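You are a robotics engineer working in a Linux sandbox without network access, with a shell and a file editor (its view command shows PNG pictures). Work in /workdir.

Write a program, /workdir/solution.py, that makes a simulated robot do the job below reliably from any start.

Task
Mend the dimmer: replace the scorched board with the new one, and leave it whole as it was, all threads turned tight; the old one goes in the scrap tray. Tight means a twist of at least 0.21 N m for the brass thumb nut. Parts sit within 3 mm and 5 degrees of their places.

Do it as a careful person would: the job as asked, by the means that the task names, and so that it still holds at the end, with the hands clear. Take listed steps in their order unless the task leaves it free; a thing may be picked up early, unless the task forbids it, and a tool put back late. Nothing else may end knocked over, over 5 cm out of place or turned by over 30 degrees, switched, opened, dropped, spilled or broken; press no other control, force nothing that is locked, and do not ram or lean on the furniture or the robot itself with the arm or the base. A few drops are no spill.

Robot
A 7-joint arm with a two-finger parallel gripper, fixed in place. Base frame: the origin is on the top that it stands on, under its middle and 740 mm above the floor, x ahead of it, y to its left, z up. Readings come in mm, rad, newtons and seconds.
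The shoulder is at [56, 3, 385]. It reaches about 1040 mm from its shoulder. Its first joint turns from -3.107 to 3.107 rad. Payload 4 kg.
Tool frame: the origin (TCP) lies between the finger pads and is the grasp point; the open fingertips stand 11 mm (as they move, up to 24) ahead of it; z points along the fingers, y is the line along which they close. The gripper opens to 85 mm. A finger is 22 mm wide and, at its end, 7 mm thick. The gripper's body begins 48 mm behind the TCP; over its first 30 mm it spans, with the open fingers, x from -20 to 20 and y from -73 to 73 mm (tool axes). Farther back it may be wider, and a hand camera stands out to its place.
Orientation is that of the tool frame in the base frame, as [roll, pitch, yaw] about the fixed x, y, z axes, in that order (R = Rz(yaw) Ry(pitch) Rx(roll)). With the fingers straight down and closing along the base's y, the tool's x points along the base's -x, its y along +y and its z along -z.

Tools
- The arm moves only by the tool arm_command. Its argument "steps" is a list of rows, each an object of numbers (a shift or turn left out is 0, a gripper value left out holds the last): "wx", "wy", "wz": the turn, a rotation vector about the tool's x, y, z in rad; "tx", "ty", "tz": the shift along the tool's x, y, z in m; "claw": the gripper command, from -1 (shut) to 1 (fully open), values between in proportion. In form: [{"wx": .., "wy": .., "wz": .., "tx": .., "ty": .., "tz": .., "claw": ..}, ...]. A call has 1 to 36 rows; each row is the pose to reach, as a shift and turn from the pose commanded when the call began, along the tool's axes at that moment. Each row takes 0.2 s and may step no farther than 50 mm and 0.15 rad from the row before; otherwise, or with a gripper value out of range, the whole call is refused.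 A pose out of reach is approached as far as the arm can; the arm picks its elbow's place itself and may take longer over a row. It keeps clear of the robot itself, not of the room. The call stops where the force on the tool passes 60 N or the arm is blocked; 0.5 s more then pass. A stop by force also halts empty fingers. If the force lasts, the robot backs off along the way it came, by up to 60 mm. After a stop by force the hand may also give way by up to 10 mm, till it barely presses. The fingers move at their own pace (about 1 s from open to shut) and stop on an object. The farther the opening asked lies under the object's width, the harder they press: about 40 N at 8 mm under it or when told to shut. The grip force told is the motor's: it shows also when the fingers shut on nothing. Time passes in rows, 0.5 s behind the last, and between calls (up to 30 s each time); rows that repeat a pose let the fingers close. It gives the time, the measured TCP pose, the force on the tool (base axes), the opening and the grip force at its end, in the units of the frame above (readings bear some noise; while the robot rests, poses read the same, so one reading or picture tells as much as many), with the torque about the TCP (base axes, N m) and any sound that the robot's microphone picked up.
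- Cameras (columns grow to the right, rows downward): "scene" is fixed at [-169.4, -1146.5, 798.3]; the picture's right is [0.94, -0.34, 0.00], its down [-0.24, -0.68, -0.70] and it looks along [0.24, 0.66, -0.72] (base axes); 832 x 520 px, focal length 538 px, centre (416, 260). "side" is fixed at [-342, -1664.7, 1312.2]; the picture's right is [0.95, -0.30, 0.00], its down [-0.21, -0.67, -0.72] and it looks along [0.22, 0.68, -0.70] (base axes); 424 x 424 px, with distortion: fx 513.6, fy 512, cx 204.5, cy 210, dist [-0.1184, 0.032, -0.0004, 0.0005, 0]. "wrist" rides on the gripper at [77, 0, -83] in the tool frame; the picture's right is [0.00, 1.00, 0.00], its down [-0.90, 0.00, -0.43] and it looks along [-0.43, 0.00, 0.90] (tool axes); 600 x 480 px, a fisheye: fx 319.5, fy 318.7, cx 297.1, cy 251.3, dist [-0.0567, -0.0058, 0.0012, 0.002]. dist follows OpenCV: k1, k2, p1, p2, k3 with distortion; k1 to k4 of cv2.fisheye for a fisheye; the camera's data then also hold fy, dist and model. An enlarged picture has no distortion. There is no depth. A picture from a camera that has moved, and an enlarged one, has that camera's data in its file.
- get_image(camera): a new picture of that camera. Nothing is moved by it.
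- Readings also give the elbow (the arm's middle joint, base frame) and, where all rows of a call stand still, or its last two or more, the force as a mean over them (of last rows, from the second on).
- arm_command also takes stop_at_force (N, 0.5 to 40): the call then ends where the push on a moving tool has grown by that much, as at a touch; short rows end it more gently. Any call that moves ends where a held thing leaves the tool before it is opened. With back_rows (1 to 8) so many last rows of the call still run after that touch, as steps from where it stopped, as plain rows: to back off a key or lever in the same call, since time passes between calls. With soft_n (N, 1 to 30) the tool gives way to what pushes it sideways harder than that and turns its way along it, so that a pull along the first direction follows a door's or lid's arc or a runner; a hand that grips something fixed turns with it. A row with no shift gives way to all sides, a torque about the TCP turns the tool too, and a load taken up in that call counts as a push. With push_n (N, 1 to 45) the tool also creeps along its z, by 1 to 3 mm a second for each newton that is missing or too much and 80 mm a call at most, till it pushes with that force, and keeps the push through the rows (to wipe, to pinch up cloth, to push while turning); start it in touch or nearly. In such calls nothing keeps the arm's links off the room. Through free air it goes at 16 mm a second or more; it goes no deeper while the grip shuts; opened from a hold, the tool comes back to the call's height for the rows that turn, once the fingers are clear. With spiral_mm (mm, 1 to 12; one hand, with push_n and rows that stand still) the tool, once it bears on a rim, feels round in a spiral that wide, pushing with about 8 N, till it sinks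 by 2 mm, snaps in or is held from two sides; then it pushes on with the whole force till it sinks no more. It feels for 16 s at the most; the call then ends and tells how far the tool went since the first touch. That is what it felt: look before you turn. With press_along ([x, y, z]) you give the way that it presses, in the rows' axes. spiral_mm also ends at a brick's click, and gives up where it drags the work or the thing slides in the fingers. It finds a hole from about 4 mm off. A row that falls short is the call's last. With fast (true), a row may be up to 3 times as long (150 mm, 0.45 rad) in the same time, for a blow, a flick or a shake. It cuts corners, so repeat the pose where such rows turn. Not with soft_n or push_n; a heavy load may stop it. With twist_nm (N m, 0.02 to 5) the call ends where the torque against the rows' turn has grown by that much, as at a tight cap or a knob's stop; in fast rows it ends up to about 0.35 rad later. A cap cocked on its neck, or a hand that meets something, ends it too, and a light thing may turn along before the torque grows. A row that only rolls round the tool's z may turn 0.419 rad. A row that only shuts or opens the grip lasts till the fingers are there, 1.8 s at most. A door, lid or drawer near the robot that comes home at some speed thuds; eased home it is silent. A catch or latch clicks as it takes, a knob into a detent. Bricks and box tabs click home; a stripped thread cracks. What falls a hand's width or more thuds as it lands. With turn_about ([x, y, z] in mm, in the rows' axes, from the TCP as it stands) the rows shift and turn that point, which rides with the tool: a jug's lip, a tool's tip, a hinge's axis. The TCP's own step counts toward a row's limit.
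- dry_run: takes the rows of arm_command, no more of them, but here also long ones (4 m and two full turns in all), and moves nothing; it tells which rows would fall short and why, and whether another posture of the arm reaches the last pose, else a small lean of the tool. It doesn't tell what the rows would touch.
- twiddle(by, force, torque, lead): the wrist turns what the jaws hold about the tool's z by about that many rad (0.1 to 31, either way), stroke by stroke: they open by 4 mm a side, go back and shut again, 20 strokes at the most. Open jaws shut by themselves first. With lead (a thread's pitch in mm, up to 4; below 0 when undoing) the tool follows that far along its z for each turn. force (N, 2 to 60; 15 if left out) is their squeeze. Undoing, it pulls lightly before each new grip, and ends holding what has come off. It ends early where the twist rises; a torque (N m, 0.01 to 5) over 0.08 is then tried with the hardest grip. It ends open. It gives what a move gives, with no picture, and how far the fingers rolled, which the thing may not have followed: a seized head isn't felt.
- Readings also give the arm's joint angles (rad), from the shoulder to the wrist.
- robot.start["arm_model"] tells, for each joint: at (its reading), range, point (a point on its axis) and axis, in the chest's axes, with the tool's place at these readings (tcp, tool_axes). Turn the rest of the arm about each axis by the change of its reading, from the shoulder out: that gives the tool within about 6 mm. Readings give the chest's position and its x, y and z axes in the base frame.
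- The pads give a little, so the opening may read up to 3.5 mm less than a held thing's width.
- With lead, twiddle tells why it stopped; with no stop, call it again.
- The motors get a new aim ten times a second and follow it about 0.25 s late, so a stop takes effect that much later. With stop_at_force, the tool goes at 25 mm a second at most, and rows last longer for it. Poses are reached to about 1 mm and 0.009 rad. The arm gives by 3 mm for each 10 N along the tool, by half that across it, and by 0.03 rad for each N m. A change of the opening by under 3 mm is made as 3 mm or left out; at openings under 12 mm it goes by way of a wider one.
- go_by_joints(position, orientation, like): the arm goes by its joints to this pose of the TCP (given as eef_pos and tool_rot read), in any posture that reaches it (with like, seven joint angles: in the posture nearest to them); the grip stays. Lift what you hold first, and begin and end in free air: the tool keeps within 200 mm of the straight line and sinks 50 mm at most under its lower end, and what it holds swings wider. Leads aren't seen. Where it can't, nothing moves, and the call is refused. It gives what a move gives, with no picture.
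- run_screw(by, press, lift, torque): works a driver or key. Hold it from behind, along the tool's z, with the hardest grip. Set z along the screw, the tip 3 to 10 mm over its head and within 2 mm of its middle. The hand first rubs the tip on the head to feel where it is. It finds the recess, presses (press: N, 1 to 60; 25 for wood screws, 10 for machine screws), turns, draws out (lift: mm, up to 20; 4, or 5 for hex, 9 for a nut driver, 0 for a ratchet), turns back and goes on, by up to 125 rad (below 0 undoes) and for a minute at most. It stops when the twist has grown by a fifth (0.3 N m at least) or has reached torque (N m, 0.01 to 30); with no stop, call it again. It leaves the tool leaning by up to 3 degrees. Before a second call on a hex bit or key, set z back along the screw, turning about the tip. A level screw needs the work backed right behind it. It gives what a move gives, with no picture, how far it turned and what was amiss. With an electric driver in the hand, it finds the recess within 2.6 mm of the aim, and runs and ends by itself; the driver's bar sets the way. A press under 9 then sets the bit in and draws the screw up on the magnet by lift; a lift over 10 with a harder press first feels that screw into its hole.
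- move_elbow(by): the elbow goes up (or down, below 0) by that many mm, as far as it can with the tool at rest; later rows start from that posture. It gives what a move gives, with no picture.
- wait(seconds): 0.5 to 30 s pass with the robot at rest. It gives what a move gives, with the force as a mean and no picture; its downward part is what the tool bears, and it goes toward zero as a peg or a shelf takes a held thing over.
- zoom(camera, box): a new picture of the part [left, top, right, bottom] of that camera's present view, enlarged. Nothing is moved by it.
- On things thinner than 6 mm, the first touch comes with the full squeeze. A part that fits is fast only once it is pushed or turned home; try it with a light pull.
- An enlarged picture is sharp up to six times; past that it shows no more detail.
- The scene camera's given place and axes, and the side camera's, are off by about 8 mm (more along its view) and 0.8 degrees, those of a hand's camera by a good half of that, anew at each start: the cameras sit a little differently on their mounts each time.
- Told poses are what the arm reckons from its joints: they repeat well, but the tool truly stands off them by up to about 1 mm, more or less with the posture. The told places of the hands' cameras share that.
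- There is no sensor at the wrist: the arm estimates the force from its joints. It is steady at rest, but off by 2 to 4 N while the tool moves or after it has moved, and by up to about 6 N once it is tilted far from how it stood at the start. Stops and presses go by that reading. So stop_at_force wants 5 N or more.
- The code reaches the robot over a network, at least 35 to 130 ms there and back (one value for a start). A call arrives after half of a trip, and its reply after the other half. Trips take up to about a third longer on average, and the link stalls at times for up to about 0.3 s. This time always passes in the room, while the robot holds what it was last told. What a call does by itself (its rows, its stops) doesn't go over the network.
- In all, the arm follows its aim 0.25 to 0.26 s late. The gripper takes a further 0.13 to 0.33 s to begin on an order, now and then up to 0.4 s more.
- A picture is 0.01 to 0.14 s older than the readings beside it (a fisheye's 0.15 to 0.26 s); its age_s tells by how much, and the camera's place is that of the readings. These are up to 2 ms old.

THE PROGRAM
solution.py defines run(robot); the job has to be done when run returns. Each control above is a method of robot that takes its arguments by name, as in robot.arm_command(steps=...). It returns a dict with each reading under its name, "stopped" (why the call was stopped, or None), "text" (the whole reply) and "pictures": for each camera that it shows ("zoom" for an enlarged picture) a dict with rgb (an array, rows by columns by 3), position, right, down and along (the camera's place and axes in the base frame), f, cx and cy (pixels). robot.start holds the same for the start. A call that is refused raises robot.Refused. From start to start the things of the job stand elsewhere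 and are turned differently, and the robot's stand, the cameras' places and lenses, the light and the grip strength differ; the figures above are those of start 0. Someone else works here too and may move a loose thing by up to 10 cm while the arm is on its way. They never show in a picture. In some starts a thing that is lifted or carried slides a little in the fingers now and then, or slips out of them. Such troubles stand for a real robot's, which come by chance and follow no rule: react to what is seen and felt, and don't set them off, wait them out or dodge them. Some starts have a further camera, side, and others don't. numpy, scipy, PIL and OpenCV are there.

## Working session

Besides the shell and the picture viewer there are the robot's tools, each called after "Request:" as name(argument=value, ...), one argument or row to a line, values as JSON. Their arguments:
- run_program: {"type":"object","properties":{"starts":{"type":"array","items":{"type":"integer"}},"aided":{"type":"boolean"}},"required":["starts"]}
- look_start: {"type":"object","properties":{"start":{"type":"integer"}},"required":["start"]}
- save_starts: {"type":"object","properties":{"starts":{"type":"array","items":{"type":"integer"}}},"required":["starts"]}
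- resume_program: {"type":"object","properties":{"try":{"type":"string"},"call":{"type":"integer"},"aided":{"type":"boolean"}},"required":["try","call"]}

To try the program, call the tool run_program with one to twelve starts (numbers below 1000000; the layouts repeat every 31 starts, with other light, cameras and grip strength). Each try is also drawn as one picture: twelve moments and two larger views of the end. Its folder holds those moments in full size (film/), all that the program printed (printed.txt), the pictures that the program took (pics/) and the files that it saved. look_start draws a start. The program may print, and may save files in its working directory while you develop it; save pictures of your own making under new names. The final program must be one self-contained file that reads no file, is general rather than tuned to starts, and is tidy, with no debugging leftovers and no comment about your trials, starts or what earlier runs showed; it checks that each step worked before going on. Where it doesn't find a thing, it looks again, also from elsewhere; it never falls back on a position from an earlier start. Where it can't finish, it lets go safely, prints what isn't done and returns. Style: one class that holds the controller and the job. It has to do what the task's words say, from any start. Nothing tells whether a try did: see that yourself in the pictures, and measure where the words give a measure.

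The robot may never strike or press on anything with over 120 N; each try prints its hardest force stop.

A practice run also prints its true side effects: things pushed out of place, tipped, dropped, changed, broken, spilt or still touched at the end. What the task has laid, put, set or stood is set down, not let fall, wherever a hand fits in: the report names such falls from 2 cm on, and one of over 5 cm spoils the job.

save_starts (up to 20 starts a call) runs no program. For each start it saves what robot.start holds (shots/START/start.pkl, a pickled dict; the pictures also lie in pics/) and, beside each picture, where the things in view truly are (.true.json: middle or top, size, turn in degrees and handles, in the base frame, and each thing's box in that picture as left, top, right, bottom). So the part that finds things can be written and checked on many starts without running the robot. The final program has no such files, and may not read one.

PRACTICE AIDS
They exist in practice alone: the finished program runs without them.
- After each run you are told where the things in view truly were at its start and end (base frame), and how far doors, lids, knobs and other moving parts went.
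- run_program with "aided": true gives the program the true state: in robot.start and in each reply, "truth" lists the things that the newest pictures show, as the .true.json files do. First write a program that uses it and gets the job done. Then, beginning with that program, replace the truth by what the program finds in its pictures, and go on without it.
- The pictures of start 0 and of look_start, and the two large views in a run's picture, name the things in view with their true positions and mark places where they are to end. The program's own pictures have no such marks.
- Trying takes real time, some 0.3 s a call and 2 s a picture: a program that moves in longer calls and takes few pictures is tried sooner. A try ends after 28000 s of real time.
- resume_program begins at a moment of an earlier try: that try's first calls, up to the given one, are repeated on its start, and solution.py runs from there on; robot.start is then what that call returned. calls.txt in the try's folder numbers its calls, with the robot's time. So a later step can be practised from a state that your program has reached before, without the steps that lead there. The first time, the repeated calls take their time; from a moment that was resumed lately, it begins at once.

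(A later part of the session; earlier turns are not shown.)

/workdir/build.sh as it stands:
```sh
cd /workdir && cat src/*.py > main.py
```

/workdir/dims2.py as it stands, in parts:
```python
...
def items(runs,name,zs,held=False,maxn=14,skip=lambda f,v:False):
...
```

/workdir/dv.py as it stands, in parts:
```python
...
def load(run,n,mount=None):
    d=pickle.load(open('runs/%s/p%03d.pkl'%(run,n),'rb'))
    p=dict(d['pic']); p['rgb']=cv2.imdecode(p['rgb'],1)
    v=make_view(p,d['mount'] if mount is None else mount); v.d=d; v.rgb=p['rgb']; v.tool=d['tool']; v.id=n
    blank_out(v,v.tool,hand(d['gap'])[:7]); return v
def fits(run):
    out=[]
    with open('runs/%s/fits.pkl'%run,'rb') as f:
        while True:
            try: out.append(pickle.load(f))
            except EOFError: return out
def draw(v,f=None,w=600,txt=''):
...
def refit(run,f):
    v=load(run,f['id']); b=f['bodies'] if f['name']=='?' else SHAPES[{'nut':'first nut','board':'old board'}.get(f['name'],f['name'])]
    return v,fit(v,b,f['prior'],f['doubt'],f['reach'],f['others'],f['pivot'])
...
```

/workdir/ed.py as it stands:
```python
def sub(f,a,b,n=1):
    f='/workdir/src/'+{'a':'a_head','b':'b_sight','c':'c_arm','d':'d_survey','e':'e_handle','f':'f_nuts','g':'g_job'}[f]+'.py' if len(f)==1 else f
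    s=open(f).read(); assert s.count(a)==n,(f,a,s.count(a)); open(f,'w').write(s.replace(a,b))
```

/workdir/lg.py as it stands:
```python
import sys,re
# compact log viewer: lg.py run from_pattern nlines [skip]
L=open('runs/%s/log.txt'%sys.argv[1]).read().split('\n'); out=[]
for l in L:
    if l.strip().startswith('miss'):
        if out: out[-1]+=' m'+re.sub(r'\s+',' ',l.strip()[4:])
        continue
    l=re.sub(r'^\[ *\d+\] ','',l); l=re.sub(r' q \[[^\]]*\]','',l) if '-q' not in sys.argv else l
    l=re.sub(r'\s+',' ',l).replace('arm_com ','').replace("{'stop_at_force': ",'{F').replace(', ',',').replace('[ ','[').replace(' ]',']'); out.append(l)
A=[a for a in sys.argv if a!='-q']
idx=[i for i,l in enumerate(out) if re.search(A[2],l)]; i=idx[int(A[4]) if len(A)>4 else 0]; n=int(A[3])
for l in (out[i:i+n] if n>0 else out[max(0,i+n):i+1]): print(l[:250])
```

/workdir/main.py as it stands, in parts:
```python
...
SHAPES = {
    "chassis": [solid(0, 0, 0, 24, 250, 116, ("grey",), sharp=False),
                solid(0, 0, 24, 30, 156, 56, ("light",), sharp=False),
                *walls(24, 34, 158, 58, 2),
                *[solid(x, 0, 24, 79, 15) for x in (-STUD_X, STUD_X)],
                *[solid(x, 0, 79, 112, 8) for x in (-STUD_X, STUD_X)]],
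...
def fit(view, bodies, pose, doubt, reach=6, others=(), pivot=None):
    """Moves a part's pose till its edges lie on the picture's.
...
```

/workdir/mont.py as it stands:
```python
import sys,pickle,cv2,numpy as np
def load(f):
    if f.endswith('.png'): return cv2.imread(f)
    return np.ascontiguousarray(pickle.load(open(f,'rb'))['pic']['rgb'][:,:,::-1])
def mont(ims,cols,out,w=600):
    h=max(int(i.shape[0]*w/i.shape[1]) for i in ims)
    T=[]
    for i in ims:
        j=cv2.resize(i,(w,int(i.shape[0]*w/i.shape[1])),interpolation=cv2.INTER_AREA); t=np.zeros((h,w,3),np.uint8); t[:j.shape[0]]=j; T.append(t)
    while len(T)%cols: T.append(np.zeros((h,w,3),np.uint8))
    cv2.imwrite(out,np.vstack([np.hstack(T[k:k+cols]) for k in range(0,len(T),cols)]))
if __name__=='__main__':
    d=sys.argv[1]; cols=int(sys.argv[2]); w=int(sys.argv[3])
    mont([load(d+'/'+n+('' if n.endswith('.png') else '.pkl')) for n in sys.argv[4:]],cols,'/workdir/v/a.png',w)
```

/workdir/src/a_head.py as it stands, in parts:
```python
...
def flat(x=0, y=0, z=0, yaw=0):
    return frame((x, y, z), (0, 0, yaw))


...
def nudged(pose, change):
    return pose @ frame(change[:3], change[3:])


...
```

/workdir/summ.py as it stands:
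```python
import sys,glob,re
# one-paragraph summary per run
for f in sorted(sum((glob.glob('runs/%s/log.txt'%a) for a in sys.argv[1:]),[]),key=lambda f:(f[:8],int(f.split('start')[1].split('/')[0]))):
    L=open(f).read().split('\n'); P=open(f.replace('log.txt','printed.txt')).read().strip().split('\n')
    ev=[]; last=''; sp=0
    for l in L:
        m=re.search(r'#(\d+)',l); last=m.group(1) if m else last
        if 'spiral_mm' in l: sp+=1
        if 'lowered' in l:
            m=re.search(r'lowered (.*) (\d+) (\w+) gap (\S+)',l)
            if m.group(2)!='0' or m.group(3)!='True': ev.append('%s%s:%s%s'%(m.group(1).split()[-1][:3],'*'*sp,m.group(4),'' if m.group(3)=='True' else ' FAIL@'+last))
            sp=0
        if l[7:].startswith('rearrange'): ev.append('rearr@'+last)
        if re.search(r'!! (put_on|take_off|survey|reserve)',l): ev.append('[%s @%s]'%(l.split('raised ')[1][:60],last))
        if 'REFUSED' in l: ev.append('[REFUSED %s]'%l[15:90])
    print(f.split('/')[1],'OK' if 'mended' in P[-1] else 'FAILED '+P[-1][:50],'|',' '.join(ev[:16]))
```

Request:
run_program(
  starts=[4,8,10,11,12,22,28,23,14,15,16,17],
  aided=true,
)

```text
start 4: the program ran to its end; ended at 994 s after 572 calls; force stops 0; side effects: none; picture: runs/027_start4/film.png
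truly, at the start (base frame, mm): dimmer chassis middle [398.0, 60.0, 57.0], turned -29.0 degrees; new board middle [182.0, 117.0, 24.0], turned -93.0 degrees; vented cover middle [398.0, 60.0, 72.0], turned -29.0 degrees; brass thumb nut middle [316.0, 106.0, 103.0], turned -29.0 degrees; brass thumb nut middle [480.0, 14.0, 103.0], turned -29.0 degrees; scrap top [735.0, 123.0, 4.0], turned -6.0 degrees
truly, at the end (base frame, mm): dimmer chassis middle [397.0, 59.0, 57.0], turned -30.0 degrees; new board middle [397.0, 58.0, 54.0], turned -30.0 degrees; vented cover middle [396.0, 59.0, 72.0], turned -30.0 degrees; brass thumb nut middle [315.0, 106.0, 103.0], turned 34.0 degrees; brass thumb nut middle [478.0, 12.0, 103.0], turned -37.0 degrees; scorched board middle [736.0, 122.0, 28.0], turned -6.0 degrees; scrap top [735.0, 123.0, 4.0], turned -6.0 degrees; scrap tray middle [735.0, 123.0, 13.0], turned -6.0 degrees; leaflet middle [371.0, 397.0, 133.0], turned -9.0 degrees
The dimmer is mended.

start 8: the program ran to its end; ended at 1184 s after 793 calls; force stops 0; side effects: none; picture: runs/027_start8/film.png
truly, at the start (base frame, mm): dimmer chassis middle [324.0, 517.0, 57.0], turned -153.0 degrees; new board middle [405.0, 361.0, 24.0], turned -162.0 degrees; vented cover middle [324.0, 517.0, 72.0], turned -153.0 degrees; brass thumb nut middle [408.0, 559.0, 103.0], turned -153.0 degrees; brass thumb nut middle [240.0, 474.0, 103.0], turned -153.0 degrees; scrap top [142.0, 296.0, 4.0], turned 120.0 degrees; scrap tray middle [142.0, 296.0, 13.0], turned 120.0 degrees
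truly, at the end (base frame, mm): dimmer chassis middle [324.0, 517.0, 57.0], turned -153.0 degrees; new board middle [324.0, 517.0, 54.0], turned -153.0 degrees; orange retaining bar middle [323.0, 517.0, 85.0], turned -153.0 degrees; vented cover middle [586.0, 458.0, 48.0], turned 110.0 degrees; brass thumb nut middle [262.0, 332.0, 8.0], turned 53.0 degrees; brass thumb nut middle [316.0, 242.0, 8.0], turned 127.0 degrees; scorched board middle [141.0, 297.0, 28.0], turned -60.0 degrees; scrap top [142.0, 296.0, 4.0], turned 120.0 degrees; scrap tray middle [142.0, 296.0, 13.0], turned 120.0 degrees
Trouble: the bar could not be brought to the chassis.
Trouble: the bar does not sit in its place.
Trouble: the bar does not sit in its place.
Trouble: the bar does not sit in its place.
Trouble: the bar does not sit in its place.
Trouble: the bar does not sit in its place.
Not done: put the bar in; put the cover in; put the first nut in; put the second nut in

start 10: the program ran to its end; ended at 554 s after 289 calls; force stops 0; side effects: su board old is still touched; picture: runs/027_start10/film.png
truly, at the start (base frame, mm): dimmer chassis middle [363.0, 360.0, 57.0], turned 55.0 degrees; new board middle [122.0, 266.0, 24.0], turned 88.0 degrees; vented cover middle [363.0, 360.0, 72.0], turned 55.0 degrees; brass thumb nut middle [309.0, 283.0, 103.0], turned 55.0 degrees; brass thumb nut middle [417.0, 436.0, 103.0], turned 55.0 degrees; scrap top [534.0, 608.0, 4.0], turned 41.0 degrees
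truly, at the end (base frame, mm): dimmer chassis middle [363.0, 360.0, 57.0], turned 55.0 degrees; new board middle [122.0, 266.0, 24.0], turned 88.0 degrees; orange retaining bar middle [206.0, 260.0, 6.0], turned 100.0 degrees; vented cover middle [260.0, 512.0, 48.0], turned 50.0 degrees; brass thumb nut middle [532.0, 458.0, 8.0], turned 91.0 degrees; brass thumb nut middle [278.0, 206.0, 8.0], turned 1.0 degrees; scorched board middle [417.0, 453.0, 503.0], turned -50.0 degrees; scrap top [534.0, 608.0, 4.0], turned 41.0 degrees
Trouble: there is no way to move the old board.
Trouble: there is no way to move the old board.
Trouble: there is no way to move the old board.
Trouble: there is no way to move the old board.
Trouble: there is no way to move the old board.
Trouble: there is no way to move the old board.
Trouble: there is no way to move the old board.
Trouble: there is no way to move the old board.
Trouble: there is no way to move the old board.
Trouble: there is no way to move the old board.
Trouble: there is no way to move the old board.
Trouble: there is no way to move the old board.
Not done: take the old board out; put the new board in; put the bar in; put the cover in; put the first nut in; put the second nut in

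start 11: the program ran to its end; ended at 839 s after 508 calls; force stops 0; side effects: none; picture: runs/027_start11/film.png
truly, at the start (base frame, mm): dimmer chassis middle [339.0, 529.0, 57.0], turned -120.0 degrees; new board middle [545.0, 527.0, 24.0], turned -146.0 degrees; vented cover middle [339.0, 529.0, 72.0], turned -120.0 degrees; brass thumb nut middle [386.0, 610.0, 103.0], turned -120.0 degrees; brass thumb nut middle [292.0, 447.0, 103.0], turned -120.0 degrees; scrap top [175.0, 306.0, 4.0], turned 158.0 degrees; leaflet middle [505.0, 203.0, 133.0], turned -124.0 degrees; scrap tray middle [175.0, 306.0, 13.0], turned 158.0 degrees
truly, at the end (base frame, mm): dimmer chassis middle [339.0, 528.0, 57.0], turned -120.0 degrees; new board middle [340.0, 529.0, 54.0], turned -120.0 degrees; orange retaining bar middle [339.0, 528.0, 85.0], turned -120.0 degrees; vented cover middle [447.0, 397.0, 48.0], turned -120.0 degrees; brass thumb nut middle [207.0, 477.0, 8.0], turned 78.0 degrees; brass thumb nut middle [262.0, 172.0, 8.0], turned 78.0 degrees; scorched board middle [175.0, 306.0, 28.0], turned -22.0 degrees; scrap top [175.0, 306.0, 4.0], turned 158.0 degrees; leaflet middle [505.0, 203.0, 133.0], turned -124.0 degrees
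Trouble: the cover could not be brought to the chassis.
Trouble: the cover does not show where it should.
Trouble: there is no way to move the cover.
Trouble: there is no way to move the cover.
Trouble: there is no way to move the cover.
Trouble: there is no way to move the cover.
Not done: put the cover in; put the first nut in; put the second nut in

start 12: the program ran to its end; ended at 1003 s after 578 calls; force stops 0; side effects: none; picture: runs/027_start12/film.png
truly, at the start (base frame, mm): dimmer chassis middle [396.0, 178.0, 57.0], turned -24.0 degrees; new board middle [181.0, 122.0, 24.0], turned 107.0 degrees; vented cover middle [396.0, 178.0, 72.0], turned -24.0 degrees; brass thumb nut middle [311.0, 217.0, 103.0], turned -24.0 degrees; brass thumb nut middle [482.0, 139.0, 103.0], turned -24.0 degrees; scrap top [722.0, 122.0, 4.0], turned 10.0 degrees; leaflet middle [374.0, 412.0, 133.0], turned -1.0 degrees; parts bin middle [-65.0, 456.0, 63.0], turned 3.0 degrees
truly, at the end (base frame, mm): dimmer chassis middle [396.0, 178.0, 57.0], turned -25.0 degrees; new board middle [396.0, 178.0, 54.0], turned -24.0 degrees; vented cover middle [396.0, 178.0, 72.0], turned -25.0 degrees; brass thumb nut middle [311.0, 217.0, 103.0], turned 112.0 degrees; brass thumb nut middle [482.0, 138.0, 103.0], turned 165.0 degrees; scorched board middle [723.0, 123.0, 28.0], turned 10.0 degrees; scrap top [722.0, 122.0, 4.0], turned 10.0 degrees; leaflet middle [374.0, 412.0, 133.0], turned -1.0 degrees; scrap tray middle [722.0, 122.0, 13.0], turned 10.0 degrees
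The dimmer is mended.

start 22: the program ran to its end; ended at 988 s after 573 calls; force stops 0; side effects: none; picture: runs/027_start22/film.png
truly, at the start (base frame, mm): dimmer chassis middle [407.0, 109.0, 57.0], turned -8.0 degrees; new board middle [139.0, 131.0, 24.0], turned -89.0 degrees; vented cover middle [407.0, 109.0, 72.0], turned -8.0 degrees; brass thumb nut middle [314.0, 122.0, 103.0], turned -8.0 degrees; brass thumb nut middle [501.0, 96.0, 103.0], turned -8.0 degrees; scrap top [707.0, 129.0, 4.0], turned -30.0 degrees; leaflet middle [422.0, 445.0, 133.0], turned 4.0 degrees; scrap tray middle [707.0, 129.0, 13.0], turned -30.0 degrees
truly, at the end (base frame, mm): dimmer chassis middle [407.0, 108.0, 57.0], turned -8.0 degrees; new board middle [408.0, 109.0, 54.0], turned -8.0 degrees; vented cover middle [407.0, 109.0, 72.0], turned -8.0 degrees; brass thumb nut middle [314.0, 122.0, 103.0], turned 43.0 degrees; brass thumb nut middle [500.0, 95.0, 103.0], turned 176.0 degrees; scorched board middle [708.0, 129.0, 28.0], turned -30.0 degrees; scrap top [707.0, 129.0, 4.0], turned -30.0 degrees; scrap tray middle [707.0, 129.0, 13.0], turned -30.0 degrees; leaflet middle [422.0, 445.0, 133.0], turned 4.0 degrees
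The dimmer is mended.

start 28: the program ran to its end; ended at 1061 s after 683 calls; force stops 0; side effects: none; picture: runs/027_start28/film.png
truly, at the start (base frame, mm): dimmer chassis middle [33.0, 614.0, 57.0], turned -82.0 degrees; new board middle [211.0, 539.0, 24.0], turned -82.0 degrees; vented cover middle [33.0, 614.0, 72.0], turned -82.0 degrees; brass thumb nut middle [19.0, 707.0, 103.0], turned -82.0 degrees; brass thumb nut middle [46.0, 521.0, 103.0], turned -82.0 degrees; scrap top [213.0, 282.0, 4.0], turned 109.0 degrees; leaflet middle [459.0, 339.0, 133.0], turned -88.0 degrees; scrap tray middle [213.0, 282.0, 13.0], turned 109.0 degrees; masking tape middle [456.0, 55.0, 13.0], turned -90.0 degrees
truly, at the end (base frame, mm): dimmer chassis middle [33.0, 614.0, 57.0], turned -82.0 degrees; new board middle [33.0, 615.0, 54.0], turned -82.0 degrees; orange retaining bar middle [32.0, 614.0, 85.0], turned -82.0 degrees; vented cover middle [64.0, 423.0, 48.0], turned 10.0 degrees; brass thumb nut middle [28.0, 315.0, 8.0], turned 87.0 degrees; brass thumb nut middle [297.0, 585.0, 8.0], turned -92.0 degrees; scorched board middle [213.0, 283.0, 28.0], turned -71.0 degrees; scrap top [213.0, 282.0, 4.0], turned 109.0 degrees; scrap tray middle [213.0, 282.0, 13.0], turned 109.0 degrees
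Trouble: the bar does not sit in its place.
Trouble: the bar does not sit in its place.
Trouble: the bar is not between the fingers.
Trouble: something is in the way of the bar.
Trouble: the bar is not between the fingers.
Trouble: the bar does not sit in its place.
Not done: put the bar in; put the cover in; put the first nut in; put the second nut in

start 23: the program ran to its end; ended at 1095 s after 614 calls; force stops 0; side effects: none; picture: runs/027_start23/film.png
truly, at the start (base frame, mm): dimmer chassis middle [411.0, 43.0, 57.0], turned 18.0 degrees; new board middle [171.0, -72.0, 24.0], turned -76.0 degrees; vented cover middle [411.0, 43.0, 72.0], turned 18.0 degrees; brass thumb nut middle [321.0, 14.0, 103.0], turned 18.0 degrees; brass thumb nut middle [500.0, 72.0, 103.0], turned 18.0 degrees; scrap top [754.0, -32.0, 4.0], turned 9.0 degrees; leaflet middle [469.0, 321.0, 133.0], turned 5.0 degrees
truly, at the end (base frame, mm): dimmer chassis middle [410.0, 43.0, 57.0], turned 18.0 degrees; new board middle [410.0, 43.0, 54.0], turned 18.0 degrees; vented cover middle [411.0, 43.0, 72.0], turned 18.0 degrees; brass thumb nut middle [321.0, 14.0, 103.0], turned 57.0 degrees; brass thumb nut middle [500.0, 72.0, 103.0], turned 72.0 degrees; scorched board middle [755.0, -33.0, 28.0], turned 9.0 degrees; scrap top [754.0, -32.0, 4.0], turned 9.0 degrees; leaflet middle [469.0, 321.0, 133.0], turned 5.0 degrees; scrap tray middle [754.0, -32.0, 13.0], turned 9.0 degrees
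The dimmer is mended.

start 14: the program ran to its end; ended at 1075 s after 601 calls; force stops 0; side effects: none; picture: runs/027_start14/film.png
truly, at the start (base frame, mm): dimmer chassis middle [519.0, 9.0, 57.0], turned 69.0 degrees; new board middle [192.0, 133.0, 24.0], turned 24.0 degrees; vented cover middle [519.0, 9.0, 72.0], turned 69.0 degrees; brass thumb nut middle [485.0, -78.0, 103.0], turned 69.0 degrees; brass thumb nut middle [552.0, 97.0, 103.0], turned 69.0 degrees; scrap top [773.0, 60.0, 4.0], turned -37.0 degrees
truly, at the end (base frame, mm): dimmer chassis middle [518.0, 10.0, 57.0], turned 69.0 degrees; new board middle [518.0, 10.0, 54.0], turned 69.0 degrees; vented cover middle [517.0, 9.0, 72.0], turned 69.0 degrees; brass thumb nut middle [484.0, -78.0, 103.0], turned 172.0 degrees; brass thumb nut middle [552.0, 97.0, 103.0], turned 93.0 degrees; scorched board middle [773.0, 61.0, 28.0], turned 143.0 degrees; scrap top [773.0, 60.0, 4.0], turned -37.0 degrees; leaflet middle [478.0, 346.0, 133.0], turned 7.0 degrees; scrap tray middle [773.0, 60.0, 13.0], turned -37.0 degrees
The dimmer is mended.

start 15: the program ran to its end; ended at 1261 s after 732 calls; force stops 0; side effects: none; picture: runs/027_start15/film.png
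truly, at the start (base frame, mm): dimmer chassis middle [528.0, 210.0, 57.0], turned -8.0 degrees; new board middle [516.0, -1.0, 24.0], turned -26.0 degrees; vented cover middle [528.0, 210.0, 72.0], turned -8.0 degrees; brass thumb nut middle [435.0, 222.0, 103.0], turned -8.0 degrees; brass thumb nut middle [621.0, 197.0, 103.0], turned -8.0 degrees; scrap top [825.0, 220.0, 4.0], turned -18.0 degrees; leaflet middle [546.0, 431.0, 133.0], turned 2.0 degrees
truly, at the end (base frame, mm): dimmer chassis middle [528.0, 210.0, 57.0], turned -8.0 degrees; new board middle [528.0, 210.0, 54.0], turned -8.0 degrees; vented cover middle [528.0, 210.0, 72.0], turned -8.0 degrees; brass thumb nut middle [434.0, 222.0, 103.0], turned 9.0 degrees; brass thumb nut middle [621.0, 197.0, 103.0], turned -108.0 degrees; scorched board middle [811.0, 223.0, 28.0], turned -18.0 degrees; scrap top [825.0, 220.0, 4.0], turned -18.0 degrees; leaflet middle [546.0, 431.0, 133.0], turned 2.0 degrees; scrap tray middle [825.0, 220.0, 13.0], turned -18.0 degrees; masking tape middle [895.0, 456.0, 13.0], turned 0.0 degrees
Trouble: the bar does not show where it should.
The dimmer is mended.

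start 16: the program ran to its end; ended at 1057 s after 609 calls; force stops 0; side effects: none; picture: runs/027_start16/film.png
truly, at the start (base frame, mm): dimmer chassis middle [520.0, 89.0, 57.0], turned -23.0 degrees; new board middle [318.0, 55.0, 24.0], turned 75.0 degrees; vented cover middle [520.0, 89.0, 72.0], turned -23.0 degrees; brass thumb nut middle [434.0, 126.0, 103.0], turned -23.0 degrees; brass thumb nut middle [607.0, 52.0, 103.0], turned -23.0 degrees; scrap top [811.0, 89.0, 4.0], turned -24.0 degrees
truly, at the end (base frame, mm): dimmer chassis middle [520.0, 89.0, 57.0], turned -23.0 degrees; new board middle [521.0, 89.0, 54.0], turned -23.0 degrees; vented cover middle [520.0, 89.0, 72.0], turned -23.0 degrees; brass thumb nut middle [434.0, 126.0, 103.0], turned 22.0 degrees; brass thumb nut middle [607.0, 51.0, 103.0], turned 66.0 degrees; scorched board middle [799.0, 93.0, 28.0], turned 156.0 degrees; scrap top [811.0, 89.0, 4.0], turned -24.0 degrees; scrap tray middle [811.0, 89.0, 13.0], turned -24.0 degrees; leaflet middle [555.0, 334.0, 133.0], turned -3.0 degrees
The dimmer is mended.

start 17: the program ran to its end; ended at 862 s after 527 calls; force stops 0; side effects: su cover is still touched; picture: runs/027_start17/film.png
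truly, at the start (base frame, mm): dimmer chassis middle [430.0, -3.0, 57.0], turned 0.0 degrees; new board middle [350.0, 125.0, 24.0], turned 161.0 degrees; vented cover middle [430.0, -3.0, 72.0], turned 0.0 degrees; brass thumb nut middle [336.0, -4.0, 103.0], turned 0.0 degrees; brass thumb nut middle [524.0, -2.0, 103.0], turned 0.0 degrees; scrap top [820.0, 86.0, 4.0], turned -35.0 degrees; leaflet middle [452.0, 319.0, 133.0], turned -8.0 degrees
truly, at the end (base frame, mm): dimmer chassis middle [430.0, -3.0, 57.0], turned 0.0 degrees; new board middle [431.0, -3.0, 54.0], turned 0.0 degrees; orange retaining bar middle [429.0, -3.0, 85.0], turned 1.0 degrees; vented cover middle [419.0, -6.0, 420.0], turned 1.0 degrees; brass thumb nut middle [497.0, 153.0, 8.0], turned -8.0 degrees; brass thumb nut middle [479.0, 99.0, 8.0], turned 173.0 degrees; scorched board middle [820.0, 86.0, 28.0], turned -35.0 degrees; scrap top [820.0, 86.0, 4.0], turned -35.0 degrees
Trouble: there is no way to move the cover.
Trouble: there is no way to move the cover.
Trouble: there is no way to move the cover.
Trouble: there is no way to move the cover.
Trouble: there is no way to move the cover.
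Trouble: there is no way to move the cover.
Trouble: there is no way to move the cover.
Trouble: there is no way to move the cover.
Trouble: there is no way to move the cover.
Trouble: there is no way to move the cover.
Trouble: there is no way to move the cover.
Trouble: there is no way to move the cover.
Not done: put the cover in; put the first nut in; put the second nut in
```

```bash
cd /workdir; python summ.py '027_*'; python lg.py 027_start8 'put_on bar' 44 | grep -v "^ #[0-9]* 1 t" | cut -c1-215
```

```text
027_start4 OK | boa:-0.0 bar:0.2 cov*:0.0 nut:-0.2 nut:-0.8
027_start8 FAILED Not done: put the bar in; put the cover in; put th | rearr@2 boa:-0.6 bar*:39.1 FAIL@350 bar*:37.8 FAIL@402 bar*:38.5 FAIL@454 [the bar could not be brought to the chassis @462] bar*:0.3 [the bar does not sit in its place @506] bar***:38.3 FAIL@554 bar*:-0.1 [the bar does not sit in its place @604] bar*:37.5 FAIL@648 bar**:-0.2 [the bar does not sit in its place @701] bar*:-0.9 [the bar does not sit in its place @743]
027_start10 FAILED Not done: take the old board out; put the new boar | [there is no way to move the old board @252] [there is no way to move the old board @257] [there is no way to move the old board @263] [there is no way to move the old board @268] [there is no way to move the old board @273] [there is no way to move the old board @278]
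027_start11 FAILED Not done: put the cover in; put the first nut in;  | boa:-0.1 bar*:-0.2 cov:56.0 FAIL@360 cov:53.9 FAIL@401 cov:53.7 FAIL@442 [the cover could not be brought to the chassis @450] [the cover does not show where it should @464] [there is no way to move the cover @476] [there is no way to move the cover @485] [there is no way to move the cover @494] [there is no way to move the cover @503]
027_start12 OK | boa*:-0.1 bar:0.0 cov:0.2 nut:-0.3 nut:-0.8
027_start14 OK | boa:-0.5 bar*:0.2 cov:0.5 nut:-0.6 nut:-0.4
027_start15 OK | boa:0.1 bar*:38.4 FAIL@376 bar***:32.7 FAIL@429 [the bar does not show where it should @451] bar*:-0.3 cov:0.2 nut:-0.5 nut:-0.9
027_start16 OK | boa:-0.2 bar*:-0.6 cov:0.1 nut:-0.4 nut:-0.4
027_start17 FAILED Not done: put the cover in; put the first nut in;  | boa:-0.5 bar*:38.2 FAIL@384 bar*:0.6 cov:85.6 FAIL@474 [there is no way to move the cover @474] cov:31.4 FAIL@483 [there is no way to move the cover @483] cov:35.8 FAIL@492 [there is no way to move the cover @492] cov:30.8 FAIL@501 [there is no way to move the cover @501] cov:34.4 FAIL@510 [there is no way to move the cover @510] cov:37.1 FAIL@519 [there is no way to move the cover @519]
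027_start22 OK | boa:-0.0 bar*:-0.1 cov:0.1 nut:-0.4 nut:-0.6
027_start23 OK | boa:-0.3 bar:0.2 cov***:24.1 FAIL@397 cov:0.2 nut:-0.9 nut:-0.5
027_start28 FAILED Not done: put the bar in; put the cover in; put th | boa:0.3 bar*:0.2 [the bar does not sit in its place @346] bar*:-0.6 [the bar does not sit in its place @387] bar*:37.5 FAIL@432 [the bar is not between the fingers @471] bar*:37.9 FAIL@516 bar*:38.4 FAIL@566 bar:-0.3 FAIL@576 [something is in the way of the bar @576] bar**:37.6 FAIL@594 [the bar is not between the fingers @631] bar*:0.2 [the bar does not sit in its place @678]
put_on bar
locate chassis
 #308 16 t 553.9 [345.8,528.7,201.1] F [1.4,-1.0,0.7] gap 42.0 0.0 ['stops so far: 1'] m [-0.7 -0.1 0.3 -2.7 -9.2 0.3]
 search [68] 18 140 score 0.69 [322.94 517.04 -0. -152.92] was [322.94 517.04 -0. -152.92] 1.3s
 fit p069 chassis q 0.75 n 427 [323.63 517.46 0. -152.95] change [-0.81 -0.06 0. 0. -0. -0.03]
locate bar
 #312 5 t 559.5 [429.6,450.6,179.4] F [0.5,-1.9,0.1] gap 42.0 0.0 ['stops so far: 1'] m [-0.3 0.9 0.4 -2.3 -4.1 4.9]
 search [70] 3 140 score 0.94 [405. 441. 0. -160.] was [405. 441. 0. -160.] 0.6s
 fit p071 bar q 0.99 n 146 [403.95 440.96 -0. -159.93] change [1.01 -0.32 -0. -0. 0. 0.07]
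pick bar
 #317 5 t 565.0 [403.1,440.7,82.0] F [0.6,-1.1,1.6] gap 45.2 0.0 ['stops so far: 1'] m [-0.4 0.2 0.4 -2.3 -4.1 3.7]
 fit p072 bar q 0.98 n 140 [403.89 440.92 -0. -159.94] change [0.07 0.02 -0. -0. 0. -0.01]
 #324 6 {F10} t 571.5 [403.6,440.4,26.8] F [1.1,0.4,1.8] gap 45.2 0.0 ['stops so far: 1'] m [ 0.1 -0.1 0.2 2. 5. 3.9]
 fit p073 bar HELD q 0.99 n 93 [404.08 440.79 -0.04 -159.96] change [-0.12 0.01 0.05 0.01 -0.23 -0.29]
 fit p073 bar HELD q 0.99 n 93 [404.08 440.79 -0.03 -159.96] change [-0.11 0.01 0.06 0.01 -0.23 -0.29]
 fit p074 bar HELD q 0.99 n 93 [404.03 440.76 4.97 -159.9] change [-0.11 -0.01 0.06 0. -0.19 -0.26]
 fit p074 bar HELD q 0.99 n 93 [404.03 440.76 4.97 -159.9] change [-0.11 -0.01 0.06 0. -0.19 -0.26]
set_down chassis
locate chassis
 #333 6 t 580.4 [397.2,430.4,201.1] F [0.4,0.0,0.7] gap 24.0 39.0 ['stops so far: 1'] m [ 0. -0.8 0.3 1.4 0.7 0.9]
 search [75] 18 140 score 0.67 [323.63 517.46 0. -152.95] was [323.63 517.46 0. -152.95] 0.7s
 fit p076 chassis q 0.67 n 472 [321.88 519.53 0. -151.94] change [0.63 -2.63 0. -0. -0. 1.01]
 #338 5 t 585.1 [320.8,518.6,169.8] F [1.3,-1.5,1.0] gap 24.0 39.9 ['stops so far: 1'] m [-0.6 -0.4 -0.1 1.3 1.1 2.7]
 fit p077 bar HELD q 1.00 n 94 [321.73 518.93 142.93 -151.97] change [-0.19 -0.01 -0.07 0. -0.21 -0.21]
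 fit p077 bar HELD q 1.00 n 94 [321.73 518.93 142.94 -151.97] change [-0.18 -0.01 -0.06 0. -0.22 -0.21]
 #341 6 {F9} t 588.4 [321.1,518.4,143.7] F [1.3,-0.1,-0.6] gap 24.0 39.7 ['stops so far: 1'] m [-0.2 -0.6 -0.3 1.5 0.9 4.1]
 #346 20 {F5} t 593.5 [321.5,519.6,140.2] F [-0.7,0.1,1.9] gap 24.0 39.7 ['stops so far: 1',"stopped in row 6: the force on the tool changed by as much as was asked; the commanded pose now lies on the row's line,as 
 #347 3 {'push_n': 6,'spiral_mm': 3,'press_along': [0.0019999986666668903,0.0015926497311822322,0.9999967317307428]} t 597.5 [320.0,517.6,130.8] F [-2.0,-0.4,0.5] gap 24.0 40.4 ['the tool went since the first touch:
 fit p078 bar HELD q 0.94 n 94 [322.98 519.27 104.58 -151.54] change [-0.18 0.03 0.31 0.01 0.04 -0.2]
 fit p078 bar HELD q 0.94 n 94 [322.98 519.27 104.57 -151.54] change [-0.18 0.04 0.3 0.01 0.04 -0.2]
 #350 6 {F20} t 600.8 [322.1,519.4,144.9] F [1.2,-1.5,-0.3] gap 24.0 39.4 ['stops so far: 1'] m [0.7 0.4 1.1 1.8 0.4 2.6]
```

```bash
cd /workdir; python dv.py 027_start8 2 800 69 76
```

```text
(no output)
```

View /workdir/v/a.png

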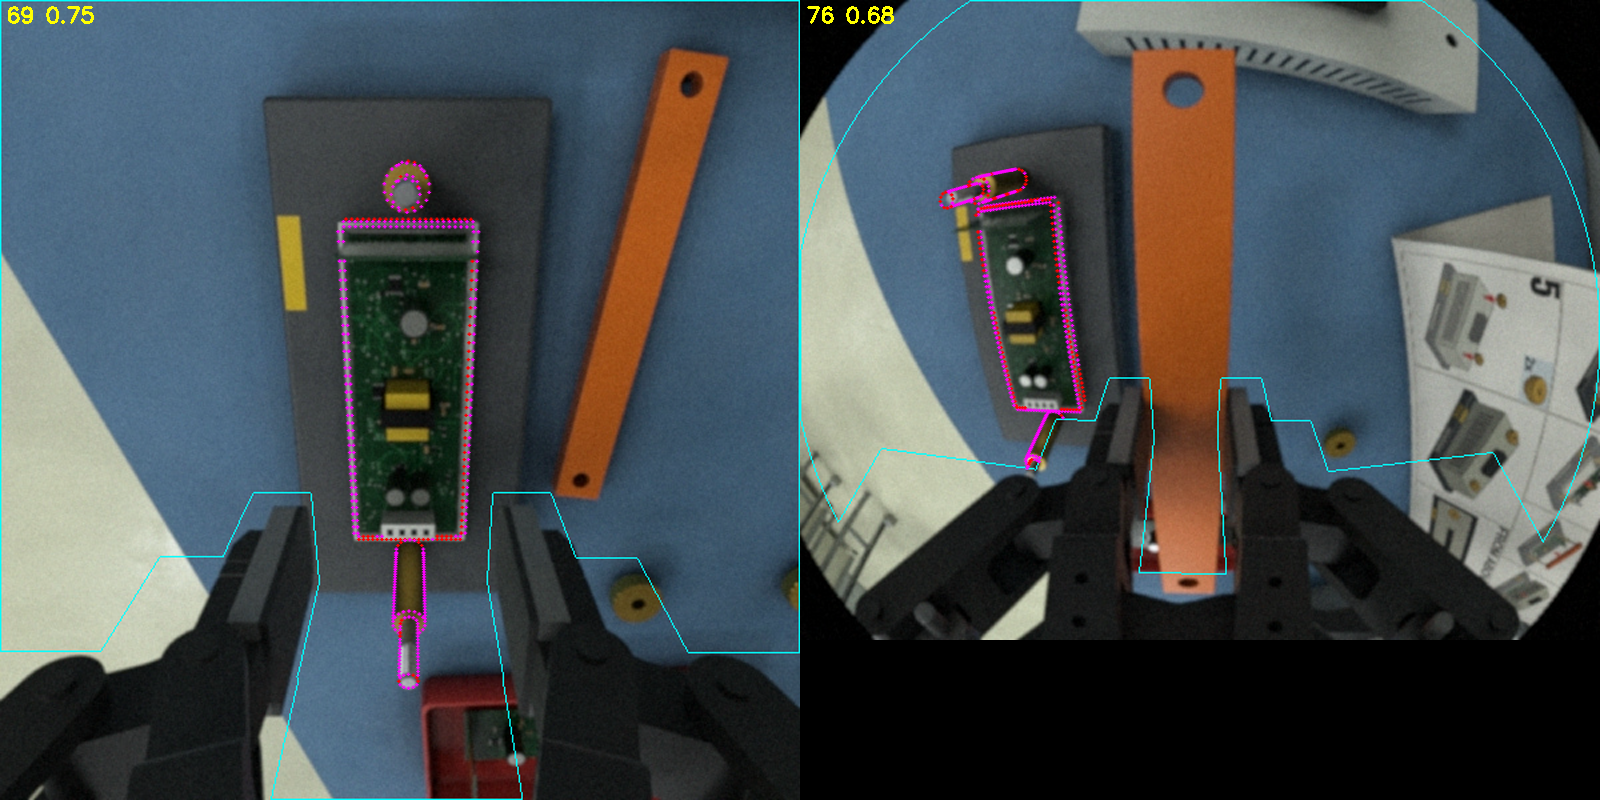

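```bash
cd /workdir; for s in 11 17 23; do echo == $s; python lg.py 027_start$s 'put_on cover' 60 | grep -E "fit|lowered|locate|stopped|spiral" | cut -c1-190 | head -16; done; echo; python lg.py 027_start10 'take_off old' 60 | grep -E "fit|locate|search|raised" | cut -c1-150 | head -20
```

```text
== 11
locate chassis
 fit p079 chassis q 0.83 n 248 [339.88 527.93 0. -120.05] change [0.21 -0.2 -0. 0. -0. 0.02]
locate cover
 fit p081 cover q 0.92 n 239 [404.73 350.78 -0. -120.13] change [0.33 -0.13 -0. 0. 0. -0.13]
 fit p082 cover q 0.84 n 135 [405.07 350.43 -0. -120.23] change [0.13 0.47 -0. -0. 0. -0.1]
 fit p083 cover HELD q 0.83 n 110 [405.57 349.77 -0.12 -120.15] change [1.16 0.29 0.03 0.05 -0.64 -0.07]
 fit p083 cover HELD q 0.83 n 110 [405.57 349.77 -0.12 -120.15] change [1.16 0.29 0.03 0.05 -0.64 -0.07]
 fit p084 cover HELD q 0.83 n 110 [405.36 349.3 3.89 -120.16] change [1.25 0.35 0.03 0.1 -0.7 -0.07]
 fit p084 cover HELD q 0.83 n 110 [405.36 349.3 3.9 -120.16] change [1.25 0.35 0.03 0.1 -0.7 -0.07]
locate bar
 fit p086 bar q 0.80 n 178 [353.29 551.17 79. -120.54] change [1.45 -0.99 -0. 0. -0. -0.49]
 fit p087 cover HELD q 0.92 n 110 [355.1 552.44 140.96 -120.14] change [0.62 0.35 -0.8 0.18 -0.09 -0.13]
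 fit p087 cover HELD q 0.90 n 110 [354.75 551.92 141.68 -120.1] change [1.24 0.31 -0.08 0.08 -0.73 -0.09]
 #360 19 {F9} t 627.9 [357.0,555.1,180.8] F [4.3,4.8,-2.6] gap 18.0 39.8 ["stopped in row 15: the force on the tool changed by as much as was asked; the commanded pose now lies on the row's 
lowered cover 20 False gap 56.0 [354.88 551.93 24. -120.05]
 fit p088 cover HELD q 0.90 n 105 [400.55 343.06 58.57 -119.79] change [5.36 0.32 0.91 -0.02 -4.24 0.13]
== 17
locate chassis
 fit p108 chassis q 0.82 n 233 [428.7 -2.91 0. 0.42] change [0.23 3.44 0. -0. 0. -0.21]
locate cover
 fit p110 cover q 0.86 n 182 [639.4 8.73 0. 99.87] change [-0.33 -0.35 0. 0. -0. -0.13]
 fit p111 cover q 0.88 n 136 [639.56 8.54 -0. 99.83] change [-0.22 -0.12 -0. 0. -0. -0.04]
 fit p112 cover HELD q 0.81 n 111 [639.48 8.71 -0.69 99.82] change [0.56 0.06 -0.83 -0.01 -0.33 0.14]
 fit p112 cover HELD q 0.81 n 111 [639.48 8.71 -0.68 99.82] change [0.56 0.06 -0.83 -0.01 -0.33 0.14]
 fit p113 cover HELD q 0.81 n 111 [639.23 8.86 3.21 99.79] change [0.57 0.01 -0.84 -0.03 -0.35 0.11]
 fit p113 cover HELD q 0.81 n 111 [639.23 8.86 3.21 99.79] change [0.57 0.01 -0.84 -0.03 -0.35 0.11]
locate bar
 fit p115 bar q 0.83 n 155 [407.6 -3.44 79. 0.4] change [2.91 2.45 0. 0. -0. -0.02]
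 fit p116 cover HELD q 0.88 n 111 [404.32 -6.01 142.39 0.2] change [0.15 -0.25 -0.4 -0.18 0.21 0.12]
 fit p116 cover HELD q 0.88 n 111 [404.32 -6. 142.39 0.2] change [0.15 -0.25 -0.4 -0.18 0.21 0.12]
 #474 20 {F9} t 754.7 [403.9,-5.4,208.9] F [-0.6,-1.2,-4.0] gap 18.0 36.8 ["stopped in row 9: the force on the tool changed by as much as was asked; the commanded pose now lies on the row's 
lowered cover 20 False gap 85.6 [404.7 -5.91 24. 0.42]
locate bar
== 23
locate chassis
 fit p081 chassis q 0.89 n 234 [410.91 42.38 0. 17.94] change [-0.26 0.14 0. -0. 0. 0.01]
locate cover
 fit p083 cover q 0.88 n 182 [693.59 134.89 -0. 9.92] change [0.56 -0.21 -0. -0. -0. -0.08]
 fit p084 cover q 0.88 n 137 [693.46 134.75 -0. 9.85] change [-0.15 -0.12 -0. 0. -0. -0.07]
 fit p085 cover HELD q 0.85 n 110 [693.39 134.52 -0.34 9.78] change [-0.62 -0.28 -0.2 -0.19 0.4 -0.07]
 fit p085 cover HELD q 0.85 n 110 [693.39 134.52 -0.33 9.78] change [-0.63 -0.28 -0.2 -0.19 0.4 -0.07]
 fit p086 cover HELD q 0.85 n 110 [692.55 134.24 3.08 9.83] change [-0.67 -0.27 -0.19 -0.18 0.43 -0.07]
 fit p086 cover HELD q 0.85 n 110 [692.55 134.24 3.08 9.83] change [-0.67 -0.27 -0.19 -0.18 0.43 -0.07]
locate bar
 fit p088 bar q 0.99 n 186 [411.14 43.2 79. 17.86] change [0.48 0.71 0. 0. 0. -0.08]
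 fit p089 cover HELD q 0.89 n 110 [410.14 41.25 143.07 18.17] change [-0.67 -0.35 -0.23 -0.24 0.42 -0.07]
 fit p089 cover HELD q 0.89 n 110 [410.15 41.26 143.07 18.16] change [-0.67 -0.35 -0.23 -0.24 0.41 -0.07]
 #389 20 {F5} t 643.5 [410.9,42.5,130.0] F [0.4,-1.2,-2.0] gap 18.0 40.2 ["stopped in row 18: the force on the tool changed by as much as was asked; the commanded pose now lies on the row's 
 #390 3 {'push_n': 6,'spiral_mm': 3,'press_along': [-0.0019999986666669185,0.0004073455842488066,0.9999979170352844]} t 660.7 [411.2,43.6,129.6] F [1.1,0.5,4.6] gap 18.0 40.0 ['the tool went
 #391 8 {F5} t 661.7 [411.0,43.5,129.6] F [1.0,-0.2,-1.6] gap 18.0 39.9 ["stopped in row 2: the force on the tool changed by as much as was asked; the commanded pose now lies on the row's li

locate old board
 search [48] 8 140 score 0.39 [300.76 270.63 30. 55.1] was [363.76 360.63 30. 55.1] 0.5s
 search [49] 8 140 score 0.54 [363.76 360.63 30. 55.1] was [300.76 270.63 30. 55.1] 0.9s
 search [50] 8 140 score 0.57 [360.76 360.63 30. 55.1] was [363.76 360.63 30. 55.1] 0.6s
 fit p051 board q 0.65 n 323 [363.34 360.69 30. 54.8] change [-0.19 0.38 0. 0. -0. -0.3]
 fit p052 board q 0.81 n 274 [363.47 360.24 30. 55.04] change [-0.3 -0.36 0. 0. 0. 0.24]
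 fit p053 board HELD q 0.86 n 177 [363.55 360.26 30.74 55.11] change [0.02 -0.01 0.56 0.03 0.04 -0.19]
 fit p053 board HELD q 0.86 n 177 [363.55 360.26 30.74 55.11] change [0.02 -0.01 0.56 0.03 0.03 -0.19]
 fit p054 board HELD q 0.85 n 177 [363.3 360.29 37.08 55.11] change [-0.01 0.06 0.53 0.17 0.13 -0.19]
 fit p054 board HELD q 0.62 n 168 [364.32 361.32 39.5 55.25] change [1.42 -0.19 2.94 -0.45 -2.37 -0.05]
locate tray
 search [55] 6 140 score 0.70 [534.41 611.89 -0. 40.96] was [534.41 608.89 -0. 40.96] 0.2s
 fit p056 tray q 0.62 n 293 [533.32 608.22 0. 40.97] change [-1.27 0.21 0. 0. -0. 0.01]
!! set_down raised there is no way to move the old board
!! take_off raised there is no way to move the old board
locate tray
 search [57] 6 140 score 0.70 [534.41 611.89 -0. 40.96] was [534.41 608.89 -0. 40.96] 0.2s
 fit p058 tray q 0.68 n 293 [533.34 608.1 -0. 41.02] change [-1.33 0.11 -0. 0. 0. 0.06]
!! set_down raised there is no way to move the old board
!! take_off raised there is no way to move the old board
```

```bash
cd /workdir; python - <<'E'
from ed import sub
sub('b','''    return SimpleNamespace(pose=nudged(pivot, change) @ within, quality=found.mean(), edges=edges,
                           found=found, pixels=pixels, normals=normals)''','''    telling = slopes[:, :2] ** 2
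    quality = ((found @ telling + 1) / (telling.sum(0) + 2)).min()
    return SimpleNamespace(pose=nudged(pivot, change) @ within, quality=quality, edges=edges,
                           found=found, pixels=pixels, normals=normals)''')
sub('b','''own by default). The result holds the pose, the share of the edges that were found as its
    quality, and the edge points with the pixels and normals at which they were seen.''','''own by default). The result holds the pose, the edge points with the pixels and normals at
    which they were seen, and as its quality the share found of those edges that fix the part
    lengthwise or of those that fix it crosswise, whichever is less.''')
E
sh build.sh; cat > qdist.py <<'E'
from dv import *
from collections import defaultdict
TN={'chassis':['dimmer chassis'],'cover':['vented cover'],'bar':['orange retaining bar'],'board':['new board','scorched board'],'nut':['brass thumb nut'],'tray':['scrap tray']}
out=[]
for run in sys.argv[1:]:
    for f in fits(run):
        if f['name']=='?' or (f['pivot'] is not None and f['reach']==10): continue
        v,r=refit(run,f); T=v.d['truth'] or []; err=-1
        c=[t for t in T if t['name'] in TN.get(f['name'],[])]
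        if c: err=min(norm(np.array(t.get('centre',t.get('top')))[:2]-r.pose[:2,3]) for t in c)
        kind=f['name']+(' HELD' if f['pivot'] is not None else ' side' if v.d['held'] and f['name']!='stud' else '')
        # the same fit from priors shifted well off
        wrong=[]
        if f['pivot'] is None:
            for d in ((30,0),(-45,0),(0,25),(20,20)):
                g=dict(f); g['prior']=f['prior']@flat(*d); b=SHAPES[{'nut':'first nut','board':'old board'}.get(f['name'],f['name'])]
                wrong.append(fit(v,b,g['prior'],f['doubt'],f['reach'],f['others']).quality)
        out.append((kind,run,f['id'],r.found.mean() if hasattr(r,'found') else 0,r.quality,err,wrong))
pickle.dump(out,open('v/q.pkl','wb'))
G=defaultdict(list)
for o in out: G[o[0]].append(o)
for k,g in sorted(G.items()):
    ok=[o for o in g if o[5]<3.5]; q=np.array([o[4] for o in ok]); w=np.array([o[6] for o in ok])
    print('%-13s n%3d'%(k,len(ok)),'q',np.percentile(q,[0,5,50]),'wrong max',w.max(0) if w.size else '', 'p90',np.percentile(w,90).round(2) if w.size else '','bad:',[(o[1][9:],o[2],round(o[3],2),round(o[4],2),round(o[5])) for o in g if o[5]>=3.5][:5])
E
time python qdist.py 027_start{4,8,10,11,15,17,23,28}
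```

```text
bar           n 99 q [0.51 0.79 0.95] wrong max [0.37 0.4  0.38 0.5 ] p90 0.29 bad: [('8', 121, np.float64(0.79), np.float64(0.52), 15), ('8', 122, np.float64(0.76), np.float64(0.27), 15), ('15', 109, np.float64(0.01), np.float64(0.02), 84)]
bar HELD      n122 q [0.55 0.79 0.92] wrong max  p90  bad: [('8', 123, np.float64(0.84), np.float64(0.41), 15), ('8', 124, np.float64(0.88), np.float64(0.74), 15), ('8', 127, np.float64(0.83), np.float64(0.57), 15), ('8', 128, np.float64(0.89), np.float64(0.68), 8)]
bar side      n  4 q [0.93 0.93 0.94] wrong max [0.34 0.17 0.12 0.1 ] p90 0.21 bad: [('11', 86, np.float64(0.8), np.float64(0.3), 27), ('11', 98, np.float64(0.81), np.float64(0.1), 28), ('11', 110, np.float64(0.81), np.float64(0.22), 26), ('17', 115, np.float64(0.83), np.float64(0.13), 23), ('17', 118, np.float64(0.84), np.float64(0.11), 16)]
board         n 55 q [0.43 0.57 0.76] wrong max [0.5  0.53 0.39 0.43] p90 0.41 bad: [('17', 51, np.float64(0.37), np.float64(0.23), 16)]
board HELD    n 47 q [0.48 0.62 0.79] wrong max  p90  bad: []
chassis       n 47 q [0.59 0.61 0.71] wrong max [0.52 0.53 0.45 0.4 ] p90 0.46 bad: []
chassis side  n 23 q [0.52 0.57 0.63] wrong max [0.53 0.51 0.44 0.41] p90 0.42 bad: [('8', 185, np.float64(0.64), np.float64(0.64), 4), ('17', 91, np.float64(0.69), np.float64(0.6), 4), ('17', 104, np.float64(0.69), np.float64(0.6), 4), ('28', 78, np.float64(0.61), np.float64(0.55), 4), ('28', 100, np.float64(0.65), np.float64(0.59), 4)]
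cover         n 53 q [0.69 0.75 0.84] wrong max [0.31 0.28 0.37 0.28] p90 0.27 bad: [('4', 12, np.float64(0.56), np.float64(0.56), 5), ('8', 9, np.float64(0.63), np.float64(0.64), 5), ('10', 10, np.float64(0.91), np.float64(0.77), 6), ('11', 9, np.float64(1.0), np.float64(0.98), 5), ('11', 118, np.float64(0.26), np.float64(0.2), 65)]
cover HELD    n 55 q [0.21 0.63 0.84] wrong max  p90  bad: [('11', 88, np.float64(0.9), np.float64(0.86), 4), ('11', 100, np.float64(0.92), np.float64(0.83), 7), ('17', 125, np.float64(0.35), np.float64(0.22), 4)]
cover side    n  6 q [0.93 0.93 0.98] wrong max [0.23 0.24 0.37 0.44] p90 0.36 bad: []
nut           n 78 q [0.87 0.91 0.96] wrong max [0.52 0.43 0.49 0.58] p90 0.36 bad: []
nut HELD      n 50 q [0.85 0.86 0.9 ] wrong max  p90  bad: []
stud          n  6 q [0.87 0.87 0.93] wrong max [0.16 0.   0.28 0.45] p90 0.22 bad: []
tray          n  8 q [0.35 0.41 0.61] wrong max [0.37 0.27 0.48 0.24] p90 0.3 bad: []
tray side     n 13 q [0.47 0.47 0.57] wrong max [0.23 0.3  0.48 0.34] p90 0.29 bad: [('17', 69, np.float64(0.62), np.float64(0.48), 4)]
real	9m22.104s
user	10m4.330s
sys	1m41.079s
```

```bash
cd /workdir; python - <<'E'
import pickle
out=pickle.load(open('v/q.pkl','rb'))
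for k in('tray','board','board HELD','cover HELD'):
    print(k,[(o[1][9:],o[2],round(float(o[4]),2)) for o in sorted((o for o in out if o[0]==k and o[5]<3.5),key=lambda o:o[4])[:8]])
from dv import *
ims=[]
for k,n in(('tray',3),('board',3)):
  for o in sorted((o for o in out if o[0]==k and o[5]<3.5),key=lambda o:o[4])[:n]:
    f=[f for f in fits(o[1]) if f['id']==o[2]][0]; v,r=refit(o[1],f); ims.append(draw(v,r,600))
mont(ims,3,'v/a.png',600)
E
```

```text
tray [('17', 20, 0.35), ('10', 19, 0.52), ('23', 20, 0.55), ('8', 18, 0.59), ('4', 21, 0.62), ('15', 21, 0.69), ('11', 18, 0.72), ('28', 21, 0.79)]
board [('17', 64, 0.43), ('8', 67, 0.53), ('8', 20, 0.56), ('8', 60, 0.57), ('4', 63, 0.57), ('8', 61, 0.59), ('11', 59, 0.59), ('11', 20, 0.6)]
board HELD [('11', 54, 0.48), ('8', 63, 0.61), ('23', 63, 0.62), ('8', 66, 0.64), ('23', 67, 0.65), ('11', 50, 0.66), ('17', 67, 0.68), ('4', 57, 0.69)]
cover HELD [('11', 112, 0.21), ('17', 131, 0.26), ('17', 122, 0.51), ('17', 112, 0.68), ('17', 113, 0.68), ('11', 107, 0.68), ('11', 108, 0.71), ('11', 84, 0.71)]
```

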